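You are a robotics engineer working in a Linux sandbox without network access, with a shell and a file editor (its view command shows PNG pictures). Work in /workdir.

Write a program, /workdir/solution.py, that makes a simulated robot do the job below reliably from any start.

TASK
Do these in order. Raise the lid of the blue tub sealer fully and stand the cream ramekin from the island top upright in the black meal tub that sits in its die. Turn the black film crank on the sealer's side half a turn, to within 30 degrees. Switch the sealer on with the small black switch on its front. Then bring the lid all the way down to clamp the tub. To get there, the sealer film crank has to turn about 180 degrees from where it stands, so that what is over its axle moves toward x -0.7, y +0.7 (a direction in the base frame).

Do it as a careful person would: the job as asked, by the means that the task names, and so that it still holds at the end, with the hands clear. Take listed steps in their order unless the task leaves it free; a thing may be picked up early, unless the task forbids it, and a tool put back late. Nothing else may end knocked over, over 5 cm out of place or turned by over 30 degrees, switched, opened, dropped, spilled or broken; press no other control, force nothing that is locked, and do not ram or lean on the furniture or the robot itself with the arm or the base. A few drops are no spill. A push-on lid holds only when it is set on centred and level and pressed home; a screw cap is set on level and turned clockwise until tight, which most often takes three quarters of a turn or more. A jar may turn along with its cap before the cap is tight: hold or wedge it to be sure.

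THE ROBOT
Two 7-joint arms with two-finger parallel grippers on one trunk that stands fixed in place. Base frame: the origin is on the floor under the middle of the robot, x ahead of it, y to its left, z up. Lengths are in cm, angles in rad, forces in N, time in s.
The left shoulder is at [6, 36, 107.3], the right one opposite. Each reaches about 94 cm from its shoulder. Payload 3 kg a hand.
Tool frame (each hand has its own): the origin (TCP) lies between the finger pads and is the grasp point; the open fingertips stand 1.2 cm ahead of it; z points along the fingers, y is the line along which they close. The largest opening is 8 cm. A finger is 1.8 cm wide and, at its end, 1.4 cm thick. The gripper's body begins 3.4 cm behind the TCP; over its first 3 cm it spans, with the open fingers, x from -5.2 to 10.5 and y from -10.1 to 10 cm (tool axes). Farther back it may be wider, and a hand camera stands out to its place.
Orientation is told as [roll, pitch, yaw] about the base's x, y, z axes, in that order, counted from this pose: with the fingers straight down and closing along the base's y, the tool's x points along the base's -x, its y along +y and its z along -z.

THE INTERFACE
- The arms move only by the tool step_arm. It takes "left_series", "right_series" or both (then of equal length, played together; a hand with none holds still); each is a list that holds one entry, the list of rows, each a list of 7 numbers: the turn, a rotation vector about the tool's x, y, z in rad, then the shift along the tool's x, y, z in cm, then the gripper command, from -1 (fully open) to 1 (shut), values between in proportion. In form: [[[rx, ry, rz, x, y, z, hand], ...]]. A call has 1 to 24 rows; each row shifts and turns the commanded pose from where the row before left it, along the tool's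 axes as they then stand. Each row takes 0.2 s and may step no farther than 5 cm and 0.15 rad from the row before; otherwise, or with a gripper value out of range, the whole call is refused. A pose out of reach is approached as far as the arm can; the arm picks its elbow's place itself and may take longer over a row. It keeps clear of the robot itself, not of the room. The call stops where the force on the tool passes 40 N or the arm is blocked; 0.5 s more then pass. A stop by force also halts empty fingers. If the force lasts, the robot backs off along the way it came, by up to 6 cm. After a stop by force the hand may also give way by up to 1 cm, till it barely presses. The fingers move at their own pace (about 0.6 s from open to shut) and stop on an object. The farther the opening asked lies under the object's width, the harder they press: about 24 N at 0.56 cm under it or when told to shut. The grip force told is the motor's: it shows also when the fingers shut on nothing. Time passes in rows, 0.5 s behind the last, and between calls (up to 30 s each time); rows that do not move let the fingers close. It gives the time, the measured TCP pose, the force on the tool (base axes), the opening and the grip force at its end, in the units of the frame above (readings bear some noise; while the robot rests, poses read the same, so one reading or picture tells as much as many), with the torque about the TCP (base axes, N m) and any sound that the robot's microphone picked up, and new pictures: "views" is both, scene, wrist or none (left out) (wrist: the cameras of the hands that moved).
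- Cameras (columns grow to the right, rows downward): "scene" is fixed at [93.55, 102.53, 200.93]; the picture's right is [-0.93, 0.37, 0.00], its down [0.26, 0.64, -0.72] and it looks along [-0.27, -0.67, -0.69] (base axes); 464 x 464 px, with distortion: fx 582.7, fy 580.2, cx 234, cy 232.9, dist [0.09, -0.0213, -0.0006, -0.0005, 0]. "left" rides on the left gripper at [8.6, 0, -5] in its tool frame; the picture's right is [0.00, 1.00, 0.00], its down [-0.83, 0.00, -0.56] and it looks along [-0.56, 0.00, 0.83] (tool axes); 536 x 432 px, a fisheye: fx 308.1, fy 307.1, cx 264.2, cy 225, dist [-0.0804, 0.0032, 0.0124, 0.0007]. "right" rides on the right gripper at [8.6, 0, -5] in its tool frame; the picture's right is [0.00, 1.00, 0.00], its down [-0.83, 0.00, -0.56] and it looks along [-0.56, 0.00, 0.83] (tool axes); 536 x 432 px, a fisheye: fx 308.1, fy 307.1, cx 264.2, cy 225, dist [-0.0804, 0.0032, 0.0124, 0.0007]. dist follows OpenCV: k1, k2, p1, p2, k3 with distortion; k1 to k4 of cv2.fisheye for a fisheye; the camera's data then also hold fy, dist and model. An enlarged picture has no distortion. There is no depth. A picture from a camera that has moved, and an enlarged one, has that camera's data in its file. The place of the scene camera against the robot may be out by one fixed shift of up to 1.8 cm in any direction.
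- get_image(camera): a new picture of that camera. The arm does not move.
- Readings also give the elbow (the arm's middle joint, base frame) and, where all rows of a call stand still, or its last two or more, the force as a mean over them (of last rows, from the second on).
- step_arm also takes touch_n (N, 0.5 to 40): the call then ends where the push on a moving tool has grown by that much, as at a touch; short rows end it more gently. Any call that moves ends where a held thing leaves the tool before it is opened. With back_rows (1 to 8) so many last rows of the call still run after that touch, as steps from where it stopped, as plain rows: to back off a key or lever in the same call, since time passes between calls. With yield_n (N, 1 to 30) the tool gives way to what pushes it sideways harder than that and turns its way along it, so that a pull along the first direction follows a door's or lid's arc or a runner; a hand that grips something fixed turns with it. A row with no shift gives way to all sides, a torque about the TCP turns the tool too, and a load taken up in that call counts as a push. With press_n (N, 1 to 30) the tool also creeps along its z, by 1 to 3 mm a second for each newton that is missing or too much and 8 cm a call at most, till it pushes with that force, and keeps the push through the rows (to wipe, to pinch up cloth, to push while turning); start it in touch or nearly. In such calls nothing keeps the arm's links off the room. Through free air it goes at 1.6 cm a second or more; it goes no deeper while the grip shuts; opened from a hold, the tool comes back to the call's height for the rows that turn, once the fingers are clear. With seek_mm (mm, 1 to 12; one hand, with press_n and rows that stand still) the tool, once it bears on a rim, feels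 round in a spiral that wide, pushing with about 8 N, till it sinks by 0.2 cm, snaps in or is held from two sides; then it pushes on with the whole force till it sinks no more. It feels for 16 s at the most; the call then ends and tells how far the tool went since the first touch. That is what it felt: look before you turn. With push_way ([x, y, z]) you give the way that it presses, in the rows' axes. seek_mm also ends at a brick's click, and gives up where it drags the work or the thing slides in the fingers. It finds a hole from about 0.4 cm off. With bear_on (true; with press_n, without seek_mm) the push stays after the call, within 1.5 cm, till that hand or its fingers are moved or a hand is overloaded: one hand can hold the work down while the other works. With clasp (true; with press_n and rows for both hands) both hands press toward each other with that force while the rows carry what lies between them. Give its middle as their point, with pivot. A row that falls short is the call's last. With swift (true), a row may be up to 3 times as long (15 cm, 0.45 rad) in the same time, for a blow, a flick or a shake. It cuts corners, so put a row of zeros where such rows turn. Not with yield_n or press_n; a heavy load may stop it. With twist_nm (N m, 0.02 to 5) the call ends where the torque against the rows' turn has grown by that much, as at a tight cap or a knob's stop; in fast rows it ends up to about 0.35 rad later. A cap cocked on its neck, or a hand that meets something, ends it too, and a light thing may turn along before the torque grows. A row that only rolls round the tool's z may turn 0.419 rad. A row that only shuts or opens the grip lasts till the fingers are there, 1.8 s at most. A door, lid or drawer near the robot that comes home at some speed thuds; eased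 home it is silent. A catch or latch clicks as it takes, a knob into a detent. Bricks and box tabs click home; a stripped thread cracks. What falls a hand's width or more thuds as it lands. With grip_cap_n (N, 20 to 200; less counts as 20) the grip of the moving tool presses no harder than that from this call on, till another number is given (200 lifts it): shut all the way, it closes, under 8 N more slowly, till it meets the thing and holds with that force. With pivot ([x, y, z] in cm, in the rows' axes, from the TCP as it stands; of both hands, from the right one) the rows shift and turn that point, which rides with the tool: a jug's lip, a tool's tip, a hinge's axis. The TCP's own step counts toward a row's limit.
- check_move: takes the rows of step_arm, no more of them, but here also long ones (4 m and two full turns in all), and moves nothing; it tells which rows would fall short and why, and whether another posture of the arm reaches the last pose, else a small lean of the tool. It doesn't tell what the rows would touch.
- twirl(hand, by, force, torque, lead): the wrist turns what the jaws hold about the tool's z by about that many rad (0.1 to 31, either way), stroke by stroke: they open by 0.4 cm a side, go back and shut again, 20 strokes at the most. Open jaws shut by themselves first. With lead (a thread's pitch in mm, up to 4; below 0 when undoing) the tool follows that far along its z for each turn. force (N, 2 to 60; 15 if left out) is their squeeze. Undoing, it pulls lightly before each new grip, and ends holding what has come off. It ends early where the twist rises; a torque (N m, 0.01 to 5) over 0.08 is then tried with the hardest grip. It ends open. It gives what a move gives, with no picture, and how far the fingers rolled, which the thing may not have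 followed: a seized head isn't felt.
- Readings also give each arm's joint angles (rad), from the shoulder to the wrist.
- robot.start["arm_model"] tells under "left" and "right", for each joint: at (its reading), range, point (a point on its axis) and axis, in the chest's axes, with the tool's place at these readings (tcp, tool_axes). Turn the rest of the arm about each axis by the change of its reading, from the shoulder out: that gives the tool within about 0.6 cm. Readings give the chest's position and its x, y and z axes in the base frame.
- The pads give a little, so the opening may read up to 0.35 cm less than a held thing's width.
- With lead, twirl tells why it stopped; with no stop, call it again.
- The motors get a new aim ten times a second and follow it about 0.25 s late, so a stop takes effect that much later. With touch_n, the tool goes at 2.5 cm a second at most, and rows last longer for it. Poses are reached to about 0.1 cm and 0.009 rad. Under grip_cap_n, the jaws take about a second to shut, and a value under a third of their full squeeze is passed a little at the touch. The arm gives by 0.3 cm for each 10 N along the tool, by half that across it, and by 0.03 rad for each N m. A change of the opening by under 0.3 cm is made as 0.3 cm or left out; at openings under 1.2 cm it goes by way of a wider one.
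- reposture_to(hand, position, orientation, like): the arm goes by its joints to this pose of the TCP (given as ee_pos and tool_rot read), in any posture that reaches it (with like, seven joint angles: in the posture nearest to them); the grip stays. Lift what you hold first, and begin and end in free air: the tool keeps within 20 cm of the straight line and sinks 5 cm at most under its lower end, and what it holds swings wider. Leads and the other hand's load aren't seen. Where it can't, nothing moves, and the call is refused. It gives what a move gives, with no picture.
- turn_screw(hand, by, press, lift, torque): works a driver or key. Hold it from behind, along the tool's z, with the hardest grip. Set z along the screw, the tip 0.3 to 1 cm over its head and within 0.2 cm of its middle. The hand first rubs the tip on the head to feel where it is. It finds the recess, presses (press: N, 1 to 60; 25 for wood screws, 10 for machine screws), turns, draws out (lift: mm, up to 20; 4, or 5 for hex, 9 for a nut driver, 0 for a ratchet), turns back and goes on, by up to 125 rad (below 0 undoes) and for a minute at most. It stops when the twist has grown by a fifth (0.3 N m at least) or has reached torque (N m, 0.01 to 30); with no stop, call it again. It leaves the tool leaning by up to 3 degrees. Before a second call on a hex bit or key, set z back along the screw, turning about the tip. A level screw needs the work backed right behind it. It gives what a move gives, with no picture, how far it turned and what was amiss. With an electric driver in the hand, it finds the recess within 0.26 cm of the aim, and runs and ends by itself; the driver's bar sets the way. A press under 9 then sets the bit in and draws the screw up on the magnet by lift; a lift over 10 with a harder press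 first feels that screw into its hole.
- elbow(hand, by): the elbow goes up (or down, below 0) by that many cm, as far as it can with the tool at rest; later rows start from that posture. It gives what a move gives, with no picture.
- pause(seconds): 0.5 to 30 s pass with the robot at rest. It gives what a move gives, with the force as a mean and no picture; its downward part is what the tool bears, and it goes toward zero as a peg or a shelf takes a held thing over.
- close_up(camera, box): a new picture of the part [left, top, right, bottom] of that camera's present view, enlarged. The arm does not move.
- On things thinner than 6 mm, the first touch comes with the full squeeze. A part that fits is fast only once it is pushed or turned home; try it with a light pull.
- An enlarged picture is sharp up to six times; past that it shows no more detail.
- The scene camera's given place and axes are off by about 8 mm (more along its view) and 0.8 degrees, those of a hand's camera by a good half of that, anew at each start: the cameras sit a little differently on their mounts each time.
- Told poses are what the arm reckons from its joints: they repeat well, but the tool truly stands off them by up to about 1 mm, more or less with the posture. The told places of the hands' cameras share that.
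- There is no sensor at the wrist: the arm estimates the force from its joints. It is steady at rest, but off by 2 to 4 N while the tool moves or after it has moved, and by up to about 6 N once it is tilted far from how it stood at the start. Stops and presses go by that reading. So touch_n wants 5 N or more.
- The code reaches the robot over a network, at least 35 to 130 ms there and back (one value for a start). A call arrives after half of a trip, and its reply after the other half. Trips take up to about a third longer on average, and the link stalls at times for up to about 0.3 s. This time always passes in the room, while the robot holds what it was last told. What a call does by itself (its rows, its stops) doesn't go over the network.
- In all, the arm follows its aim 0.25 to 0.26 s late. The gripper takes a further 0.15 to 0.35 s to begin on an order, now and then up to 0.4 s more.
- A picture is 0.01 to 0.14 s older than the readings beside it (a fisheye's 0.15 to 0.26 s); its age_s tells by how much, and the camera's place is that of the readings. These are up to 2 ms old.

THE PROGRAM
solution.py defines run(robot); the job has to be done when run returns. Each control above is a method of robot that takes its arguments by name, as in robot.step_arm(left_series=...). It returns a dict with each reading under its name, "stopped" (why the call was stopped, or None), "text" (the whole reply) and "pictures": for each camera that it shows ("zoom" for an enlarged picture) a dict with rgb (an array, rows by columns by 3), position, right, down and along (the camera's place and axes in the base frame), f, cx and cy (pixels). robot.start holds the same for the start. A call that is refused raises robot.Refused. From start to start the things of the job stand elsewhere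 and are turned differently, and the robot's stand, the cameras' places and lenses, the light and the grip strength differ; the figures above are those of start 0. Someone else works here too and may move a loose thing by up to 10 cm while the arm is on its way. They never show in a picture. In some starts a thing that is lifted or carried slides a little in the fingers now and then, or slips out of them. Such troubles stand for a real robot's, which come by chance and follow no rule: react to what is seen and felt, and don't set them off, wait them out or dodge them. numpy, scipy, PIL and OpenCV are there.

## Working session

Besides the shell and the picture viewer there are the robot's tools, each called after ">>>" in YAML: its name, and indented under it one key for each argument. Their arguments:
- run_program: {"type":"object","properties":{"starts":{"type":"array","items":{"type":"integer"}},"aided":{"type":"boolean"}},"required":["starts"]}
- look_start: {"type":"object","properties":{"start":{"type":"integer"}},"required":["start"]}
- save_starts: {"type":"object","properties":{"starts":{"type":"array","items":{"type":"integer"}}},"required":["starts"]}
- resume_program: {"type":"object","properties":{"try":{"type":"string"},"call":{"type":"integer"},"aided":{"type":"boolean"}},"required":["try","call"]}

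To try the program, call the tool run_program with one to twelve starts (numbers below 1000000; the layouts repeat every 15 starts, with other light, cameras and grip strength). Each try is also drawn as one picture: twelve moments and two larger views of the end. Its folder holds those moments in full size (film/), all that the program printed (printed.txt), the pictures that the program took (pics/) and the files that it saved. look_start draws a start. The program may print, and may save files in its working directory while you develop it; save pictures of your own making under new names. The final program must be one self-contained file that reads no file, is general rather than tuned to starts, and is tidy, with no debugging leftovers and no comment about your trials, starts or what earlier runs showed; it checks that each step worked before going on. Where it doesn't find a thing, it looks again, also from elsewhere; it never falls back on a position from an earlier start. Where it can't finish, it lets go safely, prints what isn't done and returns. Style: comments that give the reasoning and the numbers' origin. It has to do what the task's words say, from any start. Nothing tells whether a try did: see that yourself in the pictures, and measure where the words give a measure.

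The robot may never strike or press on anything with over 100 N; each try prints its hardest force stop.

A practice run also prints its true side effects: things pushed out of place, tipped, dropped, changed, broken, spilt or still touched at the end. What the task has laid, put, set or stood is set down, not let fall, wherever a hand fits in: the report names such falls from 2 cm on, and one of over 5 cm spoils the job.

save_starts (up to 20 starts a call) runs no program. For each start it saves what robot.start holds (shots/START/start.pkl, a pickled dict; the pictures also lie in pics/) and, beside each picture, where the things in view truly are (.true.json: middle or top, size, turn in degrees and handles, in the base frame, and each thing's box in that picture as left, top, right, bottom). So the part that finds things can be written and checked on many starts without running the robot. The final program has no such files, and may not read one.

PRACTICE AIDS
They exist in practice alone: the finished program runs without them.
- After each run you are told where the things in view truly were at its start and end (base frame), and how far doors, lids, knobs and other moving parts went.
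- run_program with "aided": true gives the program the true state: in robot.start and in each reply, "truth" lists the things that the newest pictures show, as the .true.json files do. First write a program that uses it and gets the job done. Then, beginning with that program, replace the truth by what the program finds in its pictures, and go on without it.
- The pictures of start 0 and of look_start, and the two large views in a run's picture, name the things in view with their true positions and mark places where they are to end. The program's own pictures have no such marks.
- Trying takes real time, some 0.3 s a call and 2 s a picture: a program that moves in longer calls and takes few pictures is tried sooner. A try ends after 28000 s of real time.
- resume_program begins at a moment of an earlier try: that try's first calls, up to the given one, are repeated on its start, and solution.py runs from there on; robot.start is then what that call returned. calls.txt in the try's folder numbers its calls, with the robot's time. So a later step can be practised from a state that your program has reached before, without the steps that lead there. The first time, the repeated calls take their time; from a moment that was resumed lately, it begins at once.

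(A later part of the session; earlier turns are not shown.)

```bash
cd /workdir/dev; cat p2_arm.py p3_plan.py
```

```text
# --------------------------------------------------------------------------------------
# The arms.  The link lengths are the distances between the joint points of arm_model.
# --------------------------------------------------------------------------------------

HANDS = ("left", "right")
OTHER = {"left": "right", "right": "left"}
SHOULDER = {"left": np.array([6, 36, 107.3]), "right": np.array([6, -36, 107.3])}
UPPER_ARM, FOREARM, ELBOW_OFFSET, WRIST_OFFSET, WRIST_TO_TCP = 31.6, 38.4, 8.25, 8.8, 20.7
# For each joint: quarter turns about x, then the offsets along x and z from the joint before.
LINKS = ((0, 0, 0), (-1, 0, 0), (1, 0, UPPER_ARM), (1, ELBOW_OFFSET, 0),
         (-1, -ELBOW_OFFSET, FOREARM), (1, 0, 0), (1, WRIST_OFFSET, WRIST_TO_TCP))
# A joint's angle in that chain is its reading times JOINT_SIGN plus JOINT_ZERO.
JOINT_SIGN = {"left": np.array([-1, 1, -1, -1, -1, -1, -1]),
              "right": np.array([1, 1, 1, -1, 1, -1, 1])}
JOINT_ZERO = np.array([0, 0, 0, 0, 0, np.pi, np.pi])
# The ranges of arm_model, but with joint 4 stopping short of the stretched arm (0.47).
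JOINT_LOW = np.array([-2.86, -1.72, -2.86, 0.55, -2.86, -0.57, -3.64])
JOINT_HIGH = np.array([2.86, 1.72, 2.86, 3.03, 2.86, 3.12, 2.07])
# Folded up over its own shoulder, fingers down, 55 cm over the island.
PARKED = np.array([0.0, -0.65, 0.0, 1.6, 0.0, 2.19, 0.0])

# Balls that cover the links, fitted to pictures: joint frame, x, y, z, radius.
ARM_BALLS = np.array([
    (0, 0, 0, -27, 8), (0, 0, 0, -15, 6), (0, 0, -7.5, 0, 5.6), (1, 0, 0, 7.5, 5.6),
    (1, 0, -8, 1, 6), (1, 0, -15, 0, 5.8), (2, 0, 0, -9, 6), (2, 4, 2.5, -4, 5.8),
    (2, 8.25, 5.6, 0, 5.6), (3, 0, 0, 5.6, 5.6), (3, -4.5, 4, 2.5, 5.8), (3, -8.25, 9, 0, 6),
    (4, 0, 0, -23, 5.8), (4, 0, 4.5, -18, 4.8), (4, 0, 7.5, -13, 3.8), (4, 0, 8.5, -7, 4),
    (4, 0, 8.3, 0, 5), (5, 0, 0, 0, 5.2), (5, 4.5, 0, 0, 5.2), (5, 8.8, 3.6, 0, 4.8),
    (5, 8.8, -1, 0, 4.8), (6, 0, 0, -13.5, 4.8), (6, 0, -6.5, -12.3, 3)])
FIXED_BALLS, UPPER_BALLS, WRIST_BALLS = 4, 8, 16    # where the list passes to the next part
# Tool frame: x, y, z, radius.  The body, the block on its back, the plug, the camera's bracket
# and the camera.
HAND_BALLS = np.array(
    [(x, y, z, 1.2) for y in np.linspace(-9, 9, 10) for z in (-4.5, -6.8, -9.1) for x in (-0.9, 0.9)]
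    + [(-4.3, y, z, 1.0) for y in (-1.3, 1.3) for z in (-4.3, -7.5)]
    + [(0, 8.8, -10.8, 1.5), (5.5, 0, -8.2, 1.3), (8.8, 0, -6.3, 2.2)])
FULL_OPENING = 8.0


def finger_balls(opening):
    return np.array([(0, side * (opening / 2 + y), z, radius) for side in (-1, 1)
                     for y, z, radius in ((0.7, 0.35, 0.95), (0.9, -1, 1.0), (1.6, -2.5, 1.2))])


def joint_frames(hand, joints):
    """The poses (..., 7, 4, 4) of the seven joint frames; the last one is the tool's."""
    angles = joints * JOINT_SIGN[hand] + JOINT_ZERO
    cos, sin = np.cos(angles), np.sin(angles)
    frames = np.zeros(angles.shape + (4, 4))
    frames[..., 3, 3] = 1
    (x, y, z), origin = np.eye(3), SHOULDER[hand]
    for i, (quarter, along_x, along_z) in enumerate(LINKS):
        if quarter:
            y, z = quarter * z, -quarter * y
        origin = origin + along_x * x + along_z * z
        c, s = cos[..., i, None], sin[..., i, None]
        x, y = c * x + s * y, c * y - s * x
        for column, vector in enumerate((x, y, z, origin)):
            frames[..., i, :3, column] = vector
    return frames


def postures(hand, pose, last_joint):
    """The four postures (..., 4, 7) that reach a pose with joint 7 given; NaN where none does.

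    Joint 7 fixes the wrist point.  The triangle of shoulder, elbow and wrist then gives
    joint 4 and the forearm's angle to the line from wrist to shoulder.  Two values of
    joint 6 give that angle, and for each the upper arm can be aimed in two ways.
    """
    a7 = (last_joint * JOINT_SIGN[hand][6] + JOINT_ZERO[6])[..., None]
    x6 = pose[..., :3, X] * np.cos(a7) - pose[..., :3, Y] * np.sin(a7)
    y6 = -pose[..., :3, Z]
    line = SHOULDER[hand] - (place_of(pose) + WRIST_TO_TCP * y6 - WRIST_OFFSET * x6)
    span = length(line)
    line = line / span[..., None]
    upper, upper_skew = np.hypot(UPPER_ARM, ELBOW_OFFSET), np.arctan2(ELBOW_OFFSET, UPPER_ARM)
    fore, fore_skew = np.hypot(FOREARM, ELBOW_OFFSET), np.arctan2(ELBOW_OFFSET, FOREARM)
    found = []
    with np.errstate(invalid="ignore", divide="ignore"):
        at_wrist = np.arccos((span**2 + fore**2 - upper**2) / (2 * span * fore)) + fore_skew
        at_elbow = np.arccos((upper**2 + fore**2 - span**2) / (2 * upper * fore))
        a4 = at_elbow - np.pi - upper_skew - fore_skew
        sin4, cos4 = np.sin(a4)[..., None], np.cos(a4)[..., None]
        along_x, along_y = -dot(x6, line), -dot(y6, line)
        spread = np.arccos(np.cos(at_wrist) / np.hypot(along_x, along_y))
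        for a6 in (np.arctan2(along_x, along_y) + side * spread for side in (1, -1)):
            sin6, cos6 = np.sin(a6)[..., None], np.cos(a6)[..., None]
            z5, x5 = sin6 * x6 + cos6 * y6, cos6 * x6 - sin6 * y6
            x4 = line - dot(line, z5)[..., None] * z5
            x4 /= length(x4)[..., None]
            a5 = np.arctan2(-dot(x5, np.cross(x4, z5)), dot(x5, x4))
            z3, x3 = sin4 * x4 + cos4 * z5, cos4 * x4 - sin4 * z5
            for side in (1, -1):
                a2 = side * np.arccos(z3[..., Z])
                a1 = np.arctan2(side * z3[..., Y], side * z3[..., X])
                outward = np.cos(a1) * x3[..., X] + np.sin(a1) * x3[..., Y]
                a3 = np.arctan2(np.cos(a1) * x3[..., Y] - np.sin(a1) * x3[..., X],
                                np.cos(a2) * outward - np.sin(a2) * x3[..., Z])
                found.append(np.stack(np.broadcast_arrays(a1, a2, a3, a4, a5, a6, a7[..., 0]), -1))
    joints = (np.stack(found, -2) - JOINT_ZERO) * JOINT_SIGN[hand]
    middle = (JOINT_LOW + JOINT_HIGH) / 2
    return (joints - middle + np.pi) % (2 * np.pi) - np.pi + middle


def track(hand, joints, goals):
    """Where step_arm takes the joints (n, 7) for goals nearby: it moves them least."""
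    for _ in range(2):
        frames = joint_frames(hand, joints)
        tool, axes = frames[:, -1], frames[:, :, :3, Z] * JOINT_SIGN[hand][:, None]
        levers = (place_of(tool)[:, None] - place_of(frames)) / 100
        rates = np.concatenate([np.cross(axes, levers), axes], -1)
        turn = np.cross(tool[:, :3, :3], goals[:, :3, :3], axis=1).sum(-1) / 2
        error = np.concatenate([(place_of(goals) - place_of(tool)) / 100, turn], -1)
        normal = np.swapaxes(rates, 1, 2) @ rates + 1e-7 * np.eye(6)
        joints = joints + (rates @ np.linalg.solve(normal, error[..., None]))[..., 0]
    return joints


def joint_margin(joints):
    """How far the joint nearest to its end is from it; below 0 for a posture that is none."""
    return np.nan_to_num(np.minimum(joints - JOINT_LOW, JOINT_HIGH - joints).min(-1), nan=-1.0)


def arm_centres(frames):
    links = frames[..., ARM_BALLS[:, 0].astype(int), :3, :]
    return (links[..., :3] @ ARM_BALLS[:, 1:4, None])[..., 0] + links[..., 3]


def whole_arm_balls(hand, joints):
    """The balls (n, 4) of links, hand and fingers in the base frame."""
    frames = joint_frames(hand, joints)
    tool = np.vstack([HAND_BALLS, finger_balls(FULL_OPENING)])
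    return np.vstack([np.c_[arm_centres(frames), ARM_BALLS[:, 4]],
                      np.c_[apply(frames[-1], tool[:, :3]), tool[:, 3]]])


# --------------------------------------------------------------------------------------
# Planning.  The robot does not keep clear of the room, so every move is checked here.
# --------------------------------------------------------------------------------------

# Gaps that count as ample for fingers, hand and arm: the first two cover the errors of
# locating; the arm also needs room because its elbow's place is only predicted.
AMPLE_GAPS = np.array([0.5, 1.5, 4.0])
LEAST_ROOM = 0.4            # the least share of those gaps that is accepted
TRAVEL_GAP = 4.0            # kept on the way from one job to the next
AMPLE_MARGIN, LEAST_MARGIN = 0.35, 0.1      # from the joints' ends
LONGEST_JOINT_STEP = 0.4    # between poses of a path; more means a singular posture is near

Plan = namedtuple("Plan", "score hand choice path joints")


def solid(frame, corners):
    """A box as (the pose that takes base points to its middle and axes, its half sizes)."""
    low, high = np.array(corners, float)
    return np.linalg.inv(frame @ shift(*(low + high) / 2)), (high - low) / 2


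def gap_to_solids(centres, radii, solids):
    """The least gap between balls (..., m) and boxes; below 0 where they overlap."""
    points = centres.reshape(-1, 3).T.astype(np.float32)
    nearest = np.full(points.shape[1], np.inf, np.float32)
    for inverse, half in solids:
        inverse = inverse.astype(np.float32)
        outside = np.abs(inverse[:3, :3] @ points + inverse[:3, 3:])
        outside -= half.astype(np.float32)[:, None]
        nearest = np.minimum(nearest, (np.maximum(outside, 0) ** 2).sum(0))
    return (np.sqrt(nearest).reshape(centres.shape[:-1]) - radii).min(-1)


def gap_to_balls(centres, radii, others, other_radii):
    squares = (dot(centres, centres)[..., None] + dot(others, others)[..., None, :]
               - 2 * centres @ np.swapaxes(others, -1, -2))
    return (np.sqrt(np.maximum(squares, 0)) - radii[:, None] - other_radii).min((-1, -2))


def tool_gaps(poses, solids, opening, touched=()):
    """The gaps (..., 2) of fingers and hand; the fingers may come close to what is touched."""
    fingers = finger_balls(opening)
    untouched = [box for name, box in solids.items() if name not in touched]
    return np.stack([gap_to_solids(apply(poses, fingers[:, :3]), fingers[:, 3], untouched),
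                     gap_to_solids(apply(poses, HAND_BALLS[:, :3]), HAND_BALLS[:, 3],
                                   solids.values())], -1)


def arm_gap(hand, joints, solids, other_arm):
    """The arm's gap to the room, to the other arm and to its own upper part."""
    frames = joint_frames(hand, joints)
    centres, radii = arm_centres(frames), ARM_BALLS[:, 4]
    corners = np.vstack([HAND_BALLS[::7], HAND_BALLS[-3:], finger_balls(FULL_OPENING)[::3]])
    centres = np.concatenate([centres, apply(frames[..., -1, :, :], corners[:, :3])], -2)
    radii = np.concatenate([radii, corners[:, 3] + 1.0])
    moving, upper, wrist = slice(FIXED_BALLS, None), slice(UPPER_BALLS), slice(WRIST_BALLS, None)
    links = slice(FIXED_BALLS, len(ARM_BALLS))
    return np.minimum.reduce([
        gap_to_solids(centres[..., links, :], radii[links], solids.values()),
        gap_to_balls(centres[..., moving, :], radii[moving], other_arm[:, :3], other_arm[:, 3]),
        gap_to_balls(centres[..., wrist, :], radii[wrist], centres[..., upper, :], radii[upper])])


def plan_paths(hand, now, other_arm, paths, scenes, opening, touched, costs):
    """Rate the candidate paths (c, t, 4, 4) for one hand; gives the feasible ones, best first.

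    scenes holds the solids for each of the t poses.  The arm travels to a path's first pose
    by its joints, so it may begin in any posture; from there it follows by step_arm.
    """
    longest = np.hypot(UPPER_ARM, ELBOW_OFFSET) + np.hypot(FOREARM, ELBOW_OFFSET) + WRIST_OFFSET
    wrists = place_of(paths) - WRIST_TO_TCP * paths[..., :3, Z]
    choice = np.flatnonzero(length(wrists - SHOULDER[hand]).max(1) < longest)
    room = np.full(len(paths), np.inf)
    for t, solids in enumerate(scenes):
        gaps = tool_gaps(paths[choice, t], solids, opening, touched)
        room[choice] = np.minimum(room[choice], (gaps / AMPLE_GAPS[:2]).min(-1))
        choice = choice[room[choice] > LEAST_ROOM]

    joints = postures(hand, paths[choice, :1], np.linspace(JOINT_LOW[6], JOINT_HIGH[6], 24)[1:-1])
    usable = joint_margin(joints) > LEAST_MARGIN
    choice, joints = choice[np.nonzero(usable)[0]], joints[usable][:, None]
    for t in range(1, len(scenes)):
        ahead = track(hand, joints[:, -1], paths[choice, t])
        usable = ((joint_margin(ahead) > LEAST_MARGIN)
                  & (np.abs(ahead - joints[:, -1]).max(-1) < LONGEST_JOINT_STEP))
        choice, joints = choice[usable], np.concatenate([joints, ahead[:, None]], 1)[usable]

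    # Room and joint margin count up to what is ample.  Among equals, the path wins that is
    # nearest to the present posture and takes the least joint motion.
    strides = np.abs(np.diff(joints, axis=1, prepend=joints[:, :1])).max(-1)
    score = (np.minimum(joint_margin(joints).min(1) / AMPLE_MARGIN, 1) - costs[choice]
             - 0.06 * length(joints[:, 0] - now) - 0.05 * strides.sum(1) - strides.max(1))
    room = np.minimum(room[choice], 1)
    plans = []
    order = np.argsort(-(score + 2 * room))
    for batch in np.array_split(order, len(order) // 300 + 1):
        for t, solids in enumerate(scenes):
            gap = arm_gap(hand, joints[batch, t], solids, other_arm)
            room[batch] = np.minimum(room[batch], gap / AMPLE_GAPS[2])
            batch = batch[room[batch] > LEAST_ROOM]
        plans += [Plan(score[i] + 2 * room[i], hand, choice[i], paths[choice[i]], joints[i])
                  for i in batch]
        if sum(room[batch] == 1) > 20:      # the later batches cannot beat these
            break
    return sorted(plans, key=lambda plan: -plan.score)


def plan_route(hand, start, goal, solids, other_arm, opening):
    """Postures to pass on a clear way by the joints, the goal included; None if there is none.

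    A road map is drawn over random postures around the straight way; its edges are checked
    only once the shortest way uses them.
    """
    def gaps(joints):
        tool = tool_gaps(joint_frames(hand, joints)[:, -1], solids, opening).min(-1)
        return np.minimum(tool, arm_gap(hand, joints, solids, other_arm))

    ends = np.array([start, goal])
    end_gaps = gaps(ends)

    def clear(first, last):
        way = np.linspace(first, last, int(length(last - first) / 0.04) + 2)
        # Near an end, the gap that the end itself has must do; it has to grow from there.
        needed = (end_gaps - 0.3 + 4 * length(way[:, None] - ends)).min(1)
        return np.all(gaps(way) > np.minimum(needed, TRAVEL_GAP))

    if clear(start, goal):
        return [goal]
    random = np.random.default_rng(0)
    for count in (150, 600):
        # Half of the postures lie near the ends, where room is scarce.
        share = np.clip(random.uniform(-0.5, 1.5, (count, 1)), 0, 1)
        nodes = start + share * (goal - start)
        nodes += random.uniform(0, 0.6, (count, 1)) * (PARKED - nodes) * [0, 1, 0, 1, 0, 1, 0]
        nodes += random.uniform(0.05, 0.5, (count, 1)) * random.normal(size=(count, 7))
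        nodes = nodes[joint_margin(nodes) > LEAST_MARGIN]
        nodes = np.vstack([ends, nodes[gaps(nodes) > TRAVEL_GAP]])
        costs = length(nodes[:, None] - nodes) + 0.3        # each stop costs a little
        checked = set()
        for _ in range(3 * count):
            distance, before = dijkstra(costs, indices=0, return_predecessors=True)
            if np.isinf(distance[1]):
                break
            way = [1]
            while way[0] != 0:
                way.insert(0, before[way[0]])
            for edge in zip(way, way[1:]):
                if edge not in checked and not clear(*nodes[list(edge)]):
                    costs[edge] = costs[edge[::-1]] = np.inf
                    break
                checked.add(edge)
            else:
                return list(nodes[way[1:]])
    return None
```

```bash
cd /workdir/dev; cat p4_vision.py p5_body.py
```

```text
# --------------------------------------------------------------------------------------
# Seeing.  Pictures are resampled onto the plane where a thing is looked for, so that all
# cameras are treated alike and sizes are known in cm.
# --------------------------------------------------------------------------------------

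# The cameras' places as told: the spread of their errors in cm and in rad, for each axis.
CAMERA_SPREAD = {"scene": (1.0, 0.012), "left": (0.4, 0.007), "right": (0.4, 0.007)}
HAND_CAMERA = np.array([8.6, 0.0, -5.0])        # tool frame


class View:
    """A picture with its camera's model.

    The correction makes up for the error of the camera's mount, the gains for its colour cast.
    """

    def __init__(self, camera, picture, correction, gains):
        self.camera = camera
        self.rgb = (picture["rgb"] * gains).astype(np.float32)
        self.size = np.array(self.rgb.shape[1::-1])
        self.told = make_pose(picture["position"],
                              np.c_[picture["right"], picture["down"], picture["along"]])
        self.pose = self.told @ correction
        self.focal = np.array([picture["f"], picture.get("fy", picture["f"])])
        self.centre = np.array([picture["cx"], picture["cy"]])
        self.fisheye = picture.get("model") == "fisheye"
        k = picture.get("dist", np.zeros(5))
        # The tangential terms of the scene camera shift a point by under half a pixel.
        self.bend = [*k[3::-1], 1] if self.fisheye else [k[4], k[1], k[0], 1]

    def project(self, points):
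        """The pixels of points in the base frame; NaN for those far outside of the view."""
        local = (points - place_of(self.pose)) @ self.pose[:3, :3]
        sideways = length(local[..., :2]) + 1e-9
        angle = np.arctan2(sideways, local[..., Z])
        angle = np.where(angle < 1.35, angle, np.nan)
        radius = angle if self.fisheye else np.tan(angle)
        radius = radius * np.maximum(np.polyval(self.bend, radius**2), 0.8)
        return self.centre + self.focal * local[..., :2] * (radius / sideways)[..., None]

    def rays(self, pixels):
        """The directions of pixels, camera frame."""
        flat = (pixels - self.centre) / self.focal
        bent = radius = length(flat) + 1e-9
        for _ in range(8):
            radius = bent / np.polyval(self.bend, radius**2)
        angle = radius if self.fisheye else np.arctan(radius)
        return np.concatenate([flat * (np.sin(angle) / bent)[..., None], np.cos(angle)[..., None]], -1)

    def colours(self, points):
        """The colours (rows, columns, 3) at points (rows, columns, 3); NaN outside of the view."""
        pixels = np.nan_to_num(self.project(points), nan=-9).astype(np.float32)
        return cv2.remap(self.rgb, np.clip(pixels, -9, 9999), None, cv2.INTER_LINEAR,
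                         borderValue=(np.nan,) * 3)

    def flatten(self, plane, half_x, half_y, cell):
        """The picture on a frame's x-y plane, and the place (x, y) in it of every cell."""
        x, y = np.meshgrid(np.arange(-half_x, half_x, cell), np.arange(-half_y, half_y, cell))
        return self.colours(apply(plane, np.stack([x, y, 0 * x], -1))), np.stack([x, y], -1)

    def box_around(self, points):
        """The square for a close-up of these points, or None if they are not all in view."""
        pixels = self.project(points)
        if not np.all((pixels > 0) & (pixels < self.size)):
            return None
        # Past six times, enlarging shows no more.
        half = np.clip(np.ptp(pixels, axis=0).max() / 2, self.size.max() / 12, self.size.min() / 2 - 1)
        middle = np.clip((pixels.min(0) + pixels.max(0)) / 2, half, self.size - half)
        return np.r_[middle - half, middle + half]


def grey_gains(picture):
    """Gains that make the bulk of a picture of the room (floor tiles and steel) neutral."""
    bulk = np.median(picture["rgb"].reshape(-1, 3), axis=0) + 5.0
    return bulk.mean() / bulk


def yellowness(rgb):
    """0.15 to 0.3 for the label, near 0 for steel and floor."""
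    return (np.minimum(rgb[..., 0], rgb[..., 1]) - rgb[..., 2]) / (rgb.sum(-1) + 30)


def blueness(rgb):
    """+1 for the sealer's paint, whose blue outweighs its red by 0.1 to 0.2, and -1 for grey."""
    return np.clip(((rgb[..., 2] - rgb[..., 0]) / (rgb.sum(-1) + 30) - 0.07) / 0.04, -1, 1)


def painted_parts(lid, crank):
    """What a camera sees of the sealer, as (frame, box, +1 if it is blue and -1 if not)."""
    fixed, lid, crank = np.eye(4), lid_frame(lid), crank_frame(crank)
    return [(fixed, FIXED_SOLIDS["housing"], 1), (fixed, FIXED_SOLIDS["die"], -1),
            (fixed, ((-13, -16.3, 6), (-12, -8.2, 13)), 1),                 # the two cheeks
            (fixed, ((12, -16.3, 6), (13, -8.2, 13)), 1),
            (fixed, ((-12, -15.5, 7.2), (12, -11.9, 10.8)), -1),            # the film
            (lid, ((-12, 0.4, -1.4), (12, 21.7, 1.1)), 1),
            (lid, ((-11, 1.5, -2.5), (11, 21, -1.4)), -1),                  # the hot plate
            (lid, ((-6.3, 25.3, -0.6), (6.3, 27, 1.0)), -1),                # the handle's bar
            (crank, ((-14.2, -0.7, -1.6), (-13.2, 0.7, 3.8)), -1),          # the crank's arm
            (crank, ((-19.3, -0.8, 2.6), (-14.2, 0.8, 4.2)), -1)]           # and its grip


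def paint_match(view, guesses):
    """How well the blue in a picture fits each guess (sealer frame, lid angle, crank angle).

    Rays are cast at the sealer's boxes; the score is the share of the picture that is blue
    where the guess says so, less the share that is not.
    """
    pixels = np.stack(np.meshgrid(*(np.arange(2, size, 4) for size in view.size)), -1).reshape(-1, 2)
    seen = blueness(cv2.blur(view.rgb, (3, 3))[pixels[:, 1], pixels[:, 0]])
    rays = view.rays(pixels)
    scores = []
    for sealer, lid, crank in guesses:
        nearest, blue = np.full(len(rays), np.inf), np.zeros(len(rays), bool)
        for frame, box, paint in painted_parts(lid, crank):
            camera = np.linalg.inv(sealer @ frame) @ view.pose
            ways = camera[:3, :3] @ rays.T + 1e-12
            sides = (np.array(box) - place_of(camera))[..., None] / ways
            enter, leave = sides.min(0).max(0), sides.max(0).min(0)
            hit = (enter < leave) & (enter > 0) & (enter < nearest)
            nearest[hit], blue[hit] = enter[hit], paint > 0
        scores.append(np.mean(seen * blue))
    return np.array(scores)


def label_frame(sealer):
    return sealer @ lid_frame(LID_REST) @ shift(*LABEL_MIDDLE)


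def find_label(view, plane, reach, cell):
    """The frame of the yellow label within reach of a plane's origin, or None.

    The label's size and the blue around it tell it from other yellow things.  The frame may
    be turned by half a turn; of the two, it is the one nearer to the plane's own x.
    """
    rgb, places = view.flatten(plane, reach, reach, cell)
    yellow = (yellowness(rgb) > 0.09).astype(np.uint8)
    for outline in cv2.findContours(yellow, cv2.RETR_EXTERNAL, cv2.CHAIN_APPROX_SIMPLE)[0]:
        middle, sides, angle = cv2.minAreaRect(outline)
        if np.any(np.abs(np.sort(sides)[::-1] * cell - 2 * LABEL_HALF) > (1.8, 1.2)):
            continue
        angle = (angle + 90 * (sides[0] < sides[1]) + 90) % 180 - 90
        label = plane @ shift(*(places[0, 0] + cell * np.array(middle)), 0) @ spin(Z, angle)
        around, spots = view.flatten(label, 8, 5, 0.5)
        if np.mean(blueness(around)[np.any(np.abs(spots) > LABEL_HALF + 1, -1)] > 0) > 0.6:
            return label
    return None


def find_sealer(views):
    """The sealer's frame to about 2 cm from pictures of the whole place, or None."""
    level = shift(50, 0, ISLAND_TOP + place_of(label_frame(np.eye(4)))[Z])
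    labels = [find_label(view, level, 110, 0.25) for view in views]
    ahead = shift(0, -place_of(label_frame(np.eye(4)))[Y], ISLAND_TOP - level[Z, 3])
    guesses = [(label @ spin(Z, turn) @ ahead, LID_REST, 0)
               for label in labels if label is not None for turn in (0, 180)]
    if not guesses:
        return None
    return guesses[np.argmax(sum(paint_match(view, guesses) for view in views))][0]


def label_edges(view, sealer):
    """Rays (4, n, 3) to points on the label's edges at -x, +x, -y and +y, or None."""
    label = find_label(view, label_frame(sealer), 11, 0.05)
    if label is None:
        return None
    across = np.linspace(-0.4, 0.4, 81)
    rays = []
    for axis, side in ((X, -1), (X, 1), (Y, -1), (Y, 1)):
        points = np.zeros((12, len(across), 3))
        points[..., axis] = side * (LABEL_HALF[axis] + across)
        points[..., 1 - axis] = np.linspace(-0.85, 0.85, 12)[:, None] * LABEL_HALF[1 - axis]
        rgb = view.colours(apply(label, points))
        drop = -gaussian_filter(rgb[..., 0] - rgb[..., 2], (0, 3), order=(0, 1), mode="nearest")
        if not np.all(drop.max(1) > 0):
            return None
        weight = np.maximum(drop - drop.max(1, keepdims=True) / 2, 0)
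        edge = (weight[..., None] * points).sum(1) / weight.sum(1)[:, None]
        rays.append(view.rays(view.project(apply(label, edge))))
    return np.array(rays)


def small_pose(values):
    return make_pose(values[:3], Rotation.from_rotvec(values[3:]).as_matrix())


def fit_sealer(sealer, sightings):
    """The sealer's frame and the cameras' corrections that fit all (view, edge rays) best.

    A mount's error turns with the hand while the label stays, so views from several sides
    tell the two apart.  Also gives the largest misfit of a view, in cm.
    """
    cameras = sorted({view.camera for view, _ in sightings})
    # The sealer stands level; its height is held only loosely to that of the island.
    spreads = np.concatenate([[5, 5, 1, 0.2]] + [np.repeat(CAMERA_SPREAD[c], 3) for c in cameras])
    wanted = np.outer(LABEL_HALF, (-1, 1)).reshape(4, 1)

    def unpack(values):
        values = values * spreads
        corrections = dict(zip(cameras, map(small_pose, values[4:].reshape(-1, 6))))
        return sealer @ small_pose(np.insert(values[:4], 3, (0, 0))), corrections

    def misfits(values):
        frame, corrections = unpack(values)
        for view, rays in sightings:
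            camera = np.linalg.inv(label_frame(frame)) @ view.told @ corrections[view.camera]
            ways = rays @ camera[:3, :3].T
            points = place_of(camera) - ways * (camera[Z, 3] / ways[..., Z:])
            yield np.vstack([points[:2, :, X], points[2:, :, Y]]) - wanted

    def residuals(values):
        # The arm's error of up to 1 mm is common to the 12 points of an edge.
        return np.concatenate([values] + [misfit.ravel() / 0.12 for misfit in misfits(values)])

    values = least_squares(residuals, np.zeros(len(spreads))).x
    return *unpack(values), max(np.sqrt(np.mean(misfit**2)) for misfit in misfits(values))


def find_rims(view, plane, half_x, half_y, cell):
    """Where the ramekin's rim may lie on a plane: (score, middle in the base frame), best first.

    The score is the share of the rim's circle along which edges run with it, less the share
    along which they run across.  It ignores whether the rim is lighter or darker than its
    ground, because on the shiny steel it may be either.
    """
    rgb, places = view.flatten(plane, half_x + RAMEKIN_RADIUS, half_y + RAMEKIN_RADIUS, cell)
    shade = np.log(rgb.mean(-1) + 20)
    slope = np.nan_to_num(gaussian_filter(shade, 0.8, order=(0, 1))
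                          + 1j * gaussian_filter(shade, 0.8, order=(1, 0)))
    # Doubling the angle drops the edge's sign; changes under 2 % for each cell are grain.
    edges = slope**2 / (np.abs(slope) ** 2 + 0.02**2)
    reach = int(RAMEKIN_RADIUS / cell) + 3
    y, x = np.mgrid[-reach:reach + 1, -reach:reach + 1] * cell
    ring = np.exp(-0.5 * ((np.hypot(x, y) - RAMEKIN_RADIUS + RAMEKIN_WALL / 2) / 0.15) ** 2)
    ring = ring / ring.sum() * np.exp(2j * np.arctan2(y, x))
    score = sum(cv2.filter2D(part(edges).astype(np.float32), -1, part(ring).copy(),
                             borderType=cv2.BORDER_CONSTANT) for part in (np.real, np.imag))
    peaks = ((score == maximum_filter(score, int(3 / cell))) & (score > 0.15)
             & np.all(np.abs(places) <= (half_x, half_y), -1))
    middles = apply(plane, np.c_[places[peaks], np.zeros(peaks.sum())])
    return sorted(zip(score[peaks], middles), key=lambda peak: -peak[0])


# --------------------------------------------------------------------------------------
# The robot's controls, in terms of poses.
# --------------------------------------------------------------------------------------

FINGERS_DOWN = spin(Y, 180)     # the pose that the told orientations count from
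ROWS_PER_CALL = 24


class Body:
    def __init__(self, robot):
        self.robot = robot
        self.readings = dict(robot.start)
        self.opening = dict.fromkeys(HANDS, FULL_OPENING)       # as last asked for

    def call(self, control, **arguments):
        reply = getattr(self.robot, control)(**arguments)
        self.readings.update(reply)
        return reply

    def tool(self, hand):
        axes = Rotation.from_euler("xyz", self.readings[hand + "_tool_rot"]).as_matrix()
        return make_pose(self.readings[hand + "_ee_pos"], axes) @ FINGERS_DOWN

    def joints(self, hand):
        return np.array(self.readings[hand + "_joint angles"])

    def force(self, hand):
        return np.array(self.readings[hand + "_ft_force"])

    def width(self, hand):
        return self.readings[hand + "_grip_width"]

    def row(self, hand, turn=(0, 0, 0), offset=(0, 0, 0)):
        return [float(value) for value in (*turn, *offset, 1 - 2 * self.opening[hand] / FULL_OPENING)]

    def rows(self, hand, poses, pace):
        """Rows from where the tool is through the poses, each at most pace cm long."""
        rows, here = [], self.tool(hand)
        for goal in poses:
            turn = Rotation.from_matrix(here[:3, :3].T @ goal[:3, :3]).as_rotvec()
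            offset = place_of(goal) - place_of(here)
            # The limits of a row are 5 cm and 0.15 rad; slow turns keep a grip calm.
            count = int(max(length(offset) / pace, length(turn) / 0.1)) + 1
            axes = here[:3, :3]
            for _ in range(count):
                rows.append(self.row(hand, turn / count, axes.T @ offset / count))
                axes = axes @ Rotation.from_rotvec(turn / count).as_matrix()
            here = goal
        return rows

    def follow(self, hand, poses, pace=2.5, **options):
        """Move through the poses; gives why the move was stopped, or None."""
        rows = self.rows(hand, poses, pace)
        for first in range(0, len(rows), ROWS_PER_CALL):
            series = {hand + "_series": [rows[first:first + ROWS_PER_CALL]]}
            stopped = self.call("step_arm", views="none", **series, **options)["stopped"]
            if stopped:
                return stopped
        return None

    def can_follow(self, hand, poses):
        """Whether the robot itself finds the poses within reach from the present posture."""
        poses = [poses[int(i)] for i in np.linspace(0, len(poses) - 1, min(len(poses), ROWS_PER_CALL))]
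        rows = []
        for here, goal in zip([self.tool(hand)] + poses, poses):
            change = np.linalg.inv(here) @ goal
            rows.append(self.row(hand, Rotation.from_matrix(change[:3, :3]).as_rotvec(), place_of(change)))
        return "short" not in self.call("check_move", **{hand + "_series": [rows]})["text"]

    def grip(self, hand, opening, **options):
        """Drive the fingers to an opening, 0 for a firm grip; gives the width they stop at."""
        self.opening[hand] = opening
        self.call("step_arm", views="none", **{hand + "_series": [[self.row(hand)]]}, **options)
        return self.width(hand)

    def travel(self, hand, route):
        """Go by the joints through the postures; tells whether the last one was reached."""
        for goal in route:
            start = self.joints(hand)
            # Short legs hold the arm to the straight way in joint space that was checked.
            legs = int(np.abs(goal - start).max() / 0.8) + 1
            for joints in np.linspace(start, goal, legs + 1)[1:]:
                pose = joint_frames(hand, joints)[-1] @ FINGERS_DOWN
                try:
                    reply = self.call(
                        "reposture_to", hand=hand, position=place_of(pose).tolist(), like=joints.tolist(),
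                        orientation=Rotation.from_matrix(pose[:3, :3]).as_euler("xyz").tolist())
                except self.robot.Refused as refusal:
                    print("refused", refusal)
                    return False
                if reply["stopped"] or np.abs(self.joints(hand) - joints).max() > 0.25:
                    return False
        return True

    def picture(self, camera, box=None):
        if box is None:
            reply = self.call("get_image", camera=camera)
        else:
            reply = self.call("close_up", camera=camera, box=[int(edge) for edge in box])
        return next(iter(reply["pictures"].values()))
```

```bash
cd /workdir/dev; cat p6_job.py e4.py mock.py t_plan.py
```

```text
# A part that turns about a fixed axis, and the ways to hold it.  grasps(angles) gives the
# tool's poses (candidates, angles, 4, 4) in the sealer frame; widths is what a good grip reads.
Hinged = namedtuple("Hinged", "name frame grasps costs opening widths stride touched")
BACK_OFF = shift(0, 0, np.array([-7.0, -3.5]))


def hinged_lid():
    """The bar is taken at any pitch about it, and with the fingers slanting across it."""
    along, pitch, slant, flip = grid([-2, 2], range(-45, 76, 15), range(-45, 46, 15), [0, 180])
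    hold = (shift(*LID_BAR) @ shift(along, 0, 0) @ spin(X, 90 + pitch) @ spin(Y, slant)
            @ spin(Z, flip) @ shift(0, 0, 0.2))
    return Hinged("lid", lid_frame, lambda angles: lid_frame(angles) @ hold[:, None],
                  0.5 * (pitch / 60) ** 2 + 0.2 * (slant / 45) ** 2, 4.0, (1.2, 2.1), 7.0,
                  ("handle",))


def hinged_crank():
    """The grip is taken from its end, with the fingers along it or slanting across it."""
    roll, slant = grid(range(0, 360, 20), range(-60, 61, 15))
    hold = shift(*CRANK_GRIP) @ spin(X, roll) @ spin(Y, 90 + slant)
    return Hinged("crank", crank_frame, lambda angles: crank_frame(angles) @ hold[:, None],
                  0.3 * np.sin(np.radians(roll)) ** 2 + 0.2 * (slant / 60) ** 2, 4.0, (1.2, 2.2),
                  10.0, ("crank", "flat things"))


def hinged_switch():
    """The lever is pinched by its sides from above; it turns between the pads as it is lifted."""
    pitch, slant, flip = grid(range(40, 91, 4), [-5, 0, 5], [0, 180])
    hold = spin(X, 90 + pitch) @ spin(Z, 90 + flip) @ spin(X, slant) @ shift(0, 0, -0.5)

    def grasps(angles):
        return shift(*apply(switch_frame(angles), [SWITCH_TIP])[:, 0].T) @ hold[:, None]

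    return Hinged("switch", switch_frame, grasps, 0.03 * abs(slant),
                  2.6, (0.3, 1.4), 12.5, ("switch", "flat things"))


class Job:
    def __init__(self, body):
        self.body = body
        self.sealer = None          # its frame in the base frame
        self.lid = LID_REST         # its angle
        self.ramekin = None         # the middle of its foot, base frame

    def solids(self, lid=None):
        solids = {name: solid(np.eye(4), box) for name, box in ROBOT_SOLIDS.items()}
        solids.update({name: solid(self.sealer, box) for name, box in FIXED_SOLIDS.items()})
        frame = self.sealer @ lid_frame(self.lid if lid is None else lid)
        solids.update({name: solid(frame, box) for name, box in LID_SOLIDS.items()})
        if self.ramekin is not None:
            r = RAMEKIN_RADIUS
            solids["ramekin"] = solid(make_pose(self.ramekin, self.sealer[:3, :3]),
                                      ((-r, -r, 0), (r, r, RAMEKIN_HEIGHT)))
        return solids

    def parking(self, hand):
        """The folded posture, turned so that the hand keeps away from sealer and other arm."""
        options = np.tile(PARKED, (7, 1))
        options[:, 0] = np.linspace(-0.9, 0.9, 7)
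        places = place_of(joint_frames(hand, options)[:, -1])
        away = 2 * length(places - place_of(self.sealer)) + length(places - SHOULDER[OTHER[hand]])
        return options[np.argmax(away)]

    def travel(self, hand, goal):
        for _ in range(3):
            other = whole_arm_balls(OTHER[hand], self.body.joints(OTHER[hand]))
            route = plan_route(hand, self.body.joints(hand), goal, self.solids(), other,
                               self.body.opening[hand])
            if route is None:
                return False
            if self.body.travel(hand, route):
                return True
        return False

    def park(self, hand):
        goal = self.parking(hand)
        return np.abs(self.body.joints(hand) - goal).max() < 0.1 or self.travel(hand, goal)

    def plan(self, paths, scenes, opening, touched, costs, hands=HANDS):
        plans = []
        for hand in hands:
            other = whole_arm_balls(OTHER[hand], self.parking(OTHER[hand]))
            plans += plan_paths(hand, self.body.joints(hand), other, paths, scenes, opening,
                                touched, costs)
        return sorted(plans, key=lambda plan: -plan.score)

    def begin(self, plans, opening):
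        """Go to the start of the best plan that the robot itself agrees with; gives that plan."""
        for _ in range(4):
            if not plans:
                break
            plan = plans[0]
            if self.park(OTHER[plan.hand]) and self.travel(plan.hand, plan.joints[0]):
                if self.body.can_follow(plan.hand, plan.path):
                    self.body.grip(plan.hand, opening)
                    return plan
            plans = [other for other in plans if other.hand != plan.hand
                     or np.abs(other.joints - plan.joints).max() > 0.4]
        raise Failure("found no clear way for either arm")

    def plan_stroke(self, part, first, goal):
        """The longest stroke toward the goal that leaves good room; gives its angles and plans."""
        options = []
        for share, handicap in ((1, 0), (0.55, 0.7), (0.35, 1.2)):
            angles = steps(first, first + share * (goal - first), part.stride)
            arc = self.sealer @ part.grasps(angles)
            paths = np.concatenate([arc[:, :1] @ BACK_OFF, arc, arc[:, -1:] @ BACK_OFF[::-1]], 1)
            lids = np.pad(angles, 2, "edge") if part.name == "lid" else [self.lid] * paths.shape[1]
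            plans = self.plan(paths, [self.solids(lid) for lid in lids], part.opening,
                              part.touched, part.costs)
            if plans:
                options.append((plans[0].score - handicap, angles, plans))
                if plans[0].score > 1.8:
                    break
        if not options:
            raise Failure(f"neither arm reaches the {part.name}")
        return max(options, key=lambda option: option[0])[1:]

    def plan_carry(self, foot):
        """Plans that pinch the ramekin's wall, lift it over the die and stand it in the tub."""
        pick, place, lean, flip = grid(range(0, 360, 30), [45, 68, 90, 112, 135, 225, 248, 270, 292, 315],
                                       [-20, 0, 20], [0, 180])
        turn = wrap(place - pick)
        pick, turn, lean, flip = (a[np.abs(turn) < 140] for a in (pick, turn, lean, flip))
        hold = (shift(0, RAMEKIN_RADIUS - RAMEKIN_WALL / 2, RAMEKIN_HEIGHT - 1.1)
                @ spin(Y, 180 + lean) @ spin(Z, flip))
        start = apply(np.linalg.inv(self.sealer), [foot])[0]
        high = TUB_RIM + 2.5
        share = np.r_[np.zeros(7), np.linspace(0, 1, 11), np.ones(6)]
        height = np.r_[start[Z] + np.array([10, 7, 3.5, 0]), np.linspace(start[Z], high, 5)[1:-1],
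                       np.full(11, high), TUB_FLOOR[Z] + np.array([4, 1.5, 0, 3, 6, 9])]
        way = start + share[:, None] * (TUB_FLOOR - start)
        paths = (self.sealer @ shift(way[:, X], way[:, Y], height)
                 @ spin(Z, pick[:, None] + turn[:, None] * share) @ hold[:, None])
        solids = self.solids()
        solids.pop("ramekin", None)
        return self.plan(paths, [solids] * len(share), 2.4, ("flat things", "die", "tub flange"),
                         0.2 * (lean / 20) ** 2 + 0.3 * np.cos(np.radians(pick + turn)) ** 2)
def sealer_of(t):
    u=np.array(t['axis'],float); u/=np.linalg.norm(u); v=np.cross([0,0,1],u)
    o=np.array(t['pivot'])+9.2*v; o[2]-=13.5
    return make_pose(o,np.c_[u,v,[0,0,1]])
def extra(r): return [l for l in r['text'].split('\n') if not l.startswith(('left_','right_','chest','t:','left joints','right joints'))]
def run(robot):
    body=Body(robot); job=Job(body); T={t['name']:t for t in robot.start['truth']}
    job.sealer=sealer_of(T['sealer lid']); job.ramekin=np.array(T['ramekin']['centre'])-[0,0,2]
    def now():
        r=body.call('get_image',camera='scene'); return {t['name'][-5:]:t.get('now',t['centre']) for t in r['truth'] if 'sealer' in t['name'] or 'ramek' in t['name']}
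    def st(tag,h,goal):
        r=body.readings; print(tag,'F',np.round(job.sealer[:3,:3].T@body.force(h),1),'w',body.width(h),'err',np.round(job.sealer[:3,:3].T@(body.tool(h)-goal)[:3,3],2),r['stopped'],extra(r),now())
    def swing(part,a,b,tail=()):
        while abs(a-b)>1:
            angles,plans=job.plan_stroke(part,a,b); p=job.begin(plans,part.opening); h=p.hand
            print(part.name,h,angles[0],angles[-1],p.score,'joint diff',np.round(body.joints(h)-p.joints[0],3))
            print(body.follow(h,p.path[1:3],touch_n=10)); body.grip(h,0); st('grip',h,p.path[2])
            A=list(angles[3:-1:3])+[angles[-1]]+(list(tail) if abs(angles[-1]-b)<1 else [])
            for x in A:
                g=job.sealer@part.grasps(steps(a,x,4)[1:])[p.choice]; s=body.follow(h,g); st(f'  {x:.0f}',h,g[-1]); a=x
                if s: break
            a=angles[-1]
            body.grip(h,part.opening); body.follow(h,[body.tool(h)@shift(0,0,-7)]); print('released',now(),'joint diff',np.round(body.joints(h)-p.joints[-1],2))
            if part.name=='lid': job.lid=a
    swing(hinged_lid(),3,83,[85,86,87])
    print(robot.check_move(left_series=[[[0,0,0,0,0,-1,0]]])['text'][:300]); print(robot.check_move(left_series=[[[0,0,0,0,0,150,0]]])['text'][:400])
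    p=job.begin(job.plan_carry(job.ramekin),2.4); h=p.hand
    body.picture(h)
    print(body.follow(h,p.path[1:4],touch_n=8)); body.picture(h); body.grip(h,0); st('ramekin',h,p.path[3])
    print(body.follow(h,p.path[4:7])); st('lifted',h,p.path[6]); body.picture(h)
    print(body.follow(h,p.path[7:20])); st('over',h,p.path[19]); body.picture(h)
    print(body.follow(h,[p.path[20]@shift(0,0,1)],touch_n=6,pace=0.25)); st('down',h,p.path[20])
    body.grip(h,2.4); body.follow(h,p.path[21:]); st('up',h,p.path[-1]); body.picture(h); job.ramekin=None
    swing(hinged_crank(),0,180)
    swing(hinged_switch(),0,25,[37,50,55])
    swing(hinged_lid(),85,6,[3,2,1,0,-1])
import json,pickle,time,sys
def truth_of(s):
    T={}
    for c in ['scene','left','right']:
        for t in json.load(open(f'/workdir/shots/{s}/pics/000_{c}.true.json'))['things']: T.setdefault(t['name'],t)
    return T
def sealer_of(T):
    t=T['sealer lid']; u=np.array(t['axis'],float); u/=np.linalg.norm(u); v=np.cross([0,0,1],u)
    o=np.array(t['pivot'])+9.2*v; o[2]-=13.5
    return make_pose(o,np.c_[u,v,[0,0,1]])
class MockRobot:
    class Refused(Exception): pass
    def __init__(s,start):
        s.start=pickle.load(open(f'/workdir/shots/{start}/start.pkl','rb')); s.q={h:np.array(s.start[h+'_joint angles']) for h in HANDS}; s.legs=0
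    def rep(s):
        r={'stopped':None,'text':''}
        for h in HANDS:
            P=joint_frames(h,s.q[h])[-1]@FINGERS_DOWN
            r.update({h+'_joint angles':s.q[h],h+'_ee_pos':P[:3,3],h+'_tool_rot':Rotation.from_matrix(P[:3,:3]).as_euler('xyz')})
        return r
    def reposture_to(s,hand,like,**k): s.q[hand]=np.array(like); s.legs+=1; return s.rep()
    def step_arm(s,**k): return s.rep()
    def check_move(s,**k): return s.rep()
def show(name,job,p,n,t0,extra=''):
    print(f'   {name:14s} {p.hand:5s} score {p.score:.2f} n {n} margin {joint_margin(p.joints).min():.2f} cost/choice {p.choice} legs {job.body.robot.legs} {time.time()-t0:.1f}s',extra); job.body.robot.legs=0
for s in sys.argv[1:]:
    T=truth_of(s); r=MockRobot(s); job=Job(Body(r)); job.sealer=sealer_of(T); job.ramekin=np.array(T['ramekin']['centre'])-[0,0,2]
    print('start',s)
    def swing(part,a,b):
        while abs(a-b)>1:
            t0=time.time(); angles,plans=job.plan_stroke(part,a,b); p=job.begin(plans,part.opening)
            show(f'{part.name} {a:.0f}-{angles[-1]:.0f}',job,p,len(plans),t0,round(part.costs[p.choice],2)); a=angles[-1]; r.q[p.hand]=p.joints[-1]; job.body.call('step_arm')
            if part.name=='lid': job.lid=a
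    try:
        swing(hinged_lid(),3,85)
        t0=time.time(); plans=job.plan_carry(job.ramekin); p=job.begin(plans,2.4); show('carry',job,p,len(plans),t0); r.q[p.hand]=p.joints[-1]; job.body.call('step_arm'); job.ramekin=None
        swing(hinged_crank(),0,180); swing(hinged_switch(),0,50); swing(hinged_lid(),85,0)
    except Failure as e: print('   FAIL',e)
```

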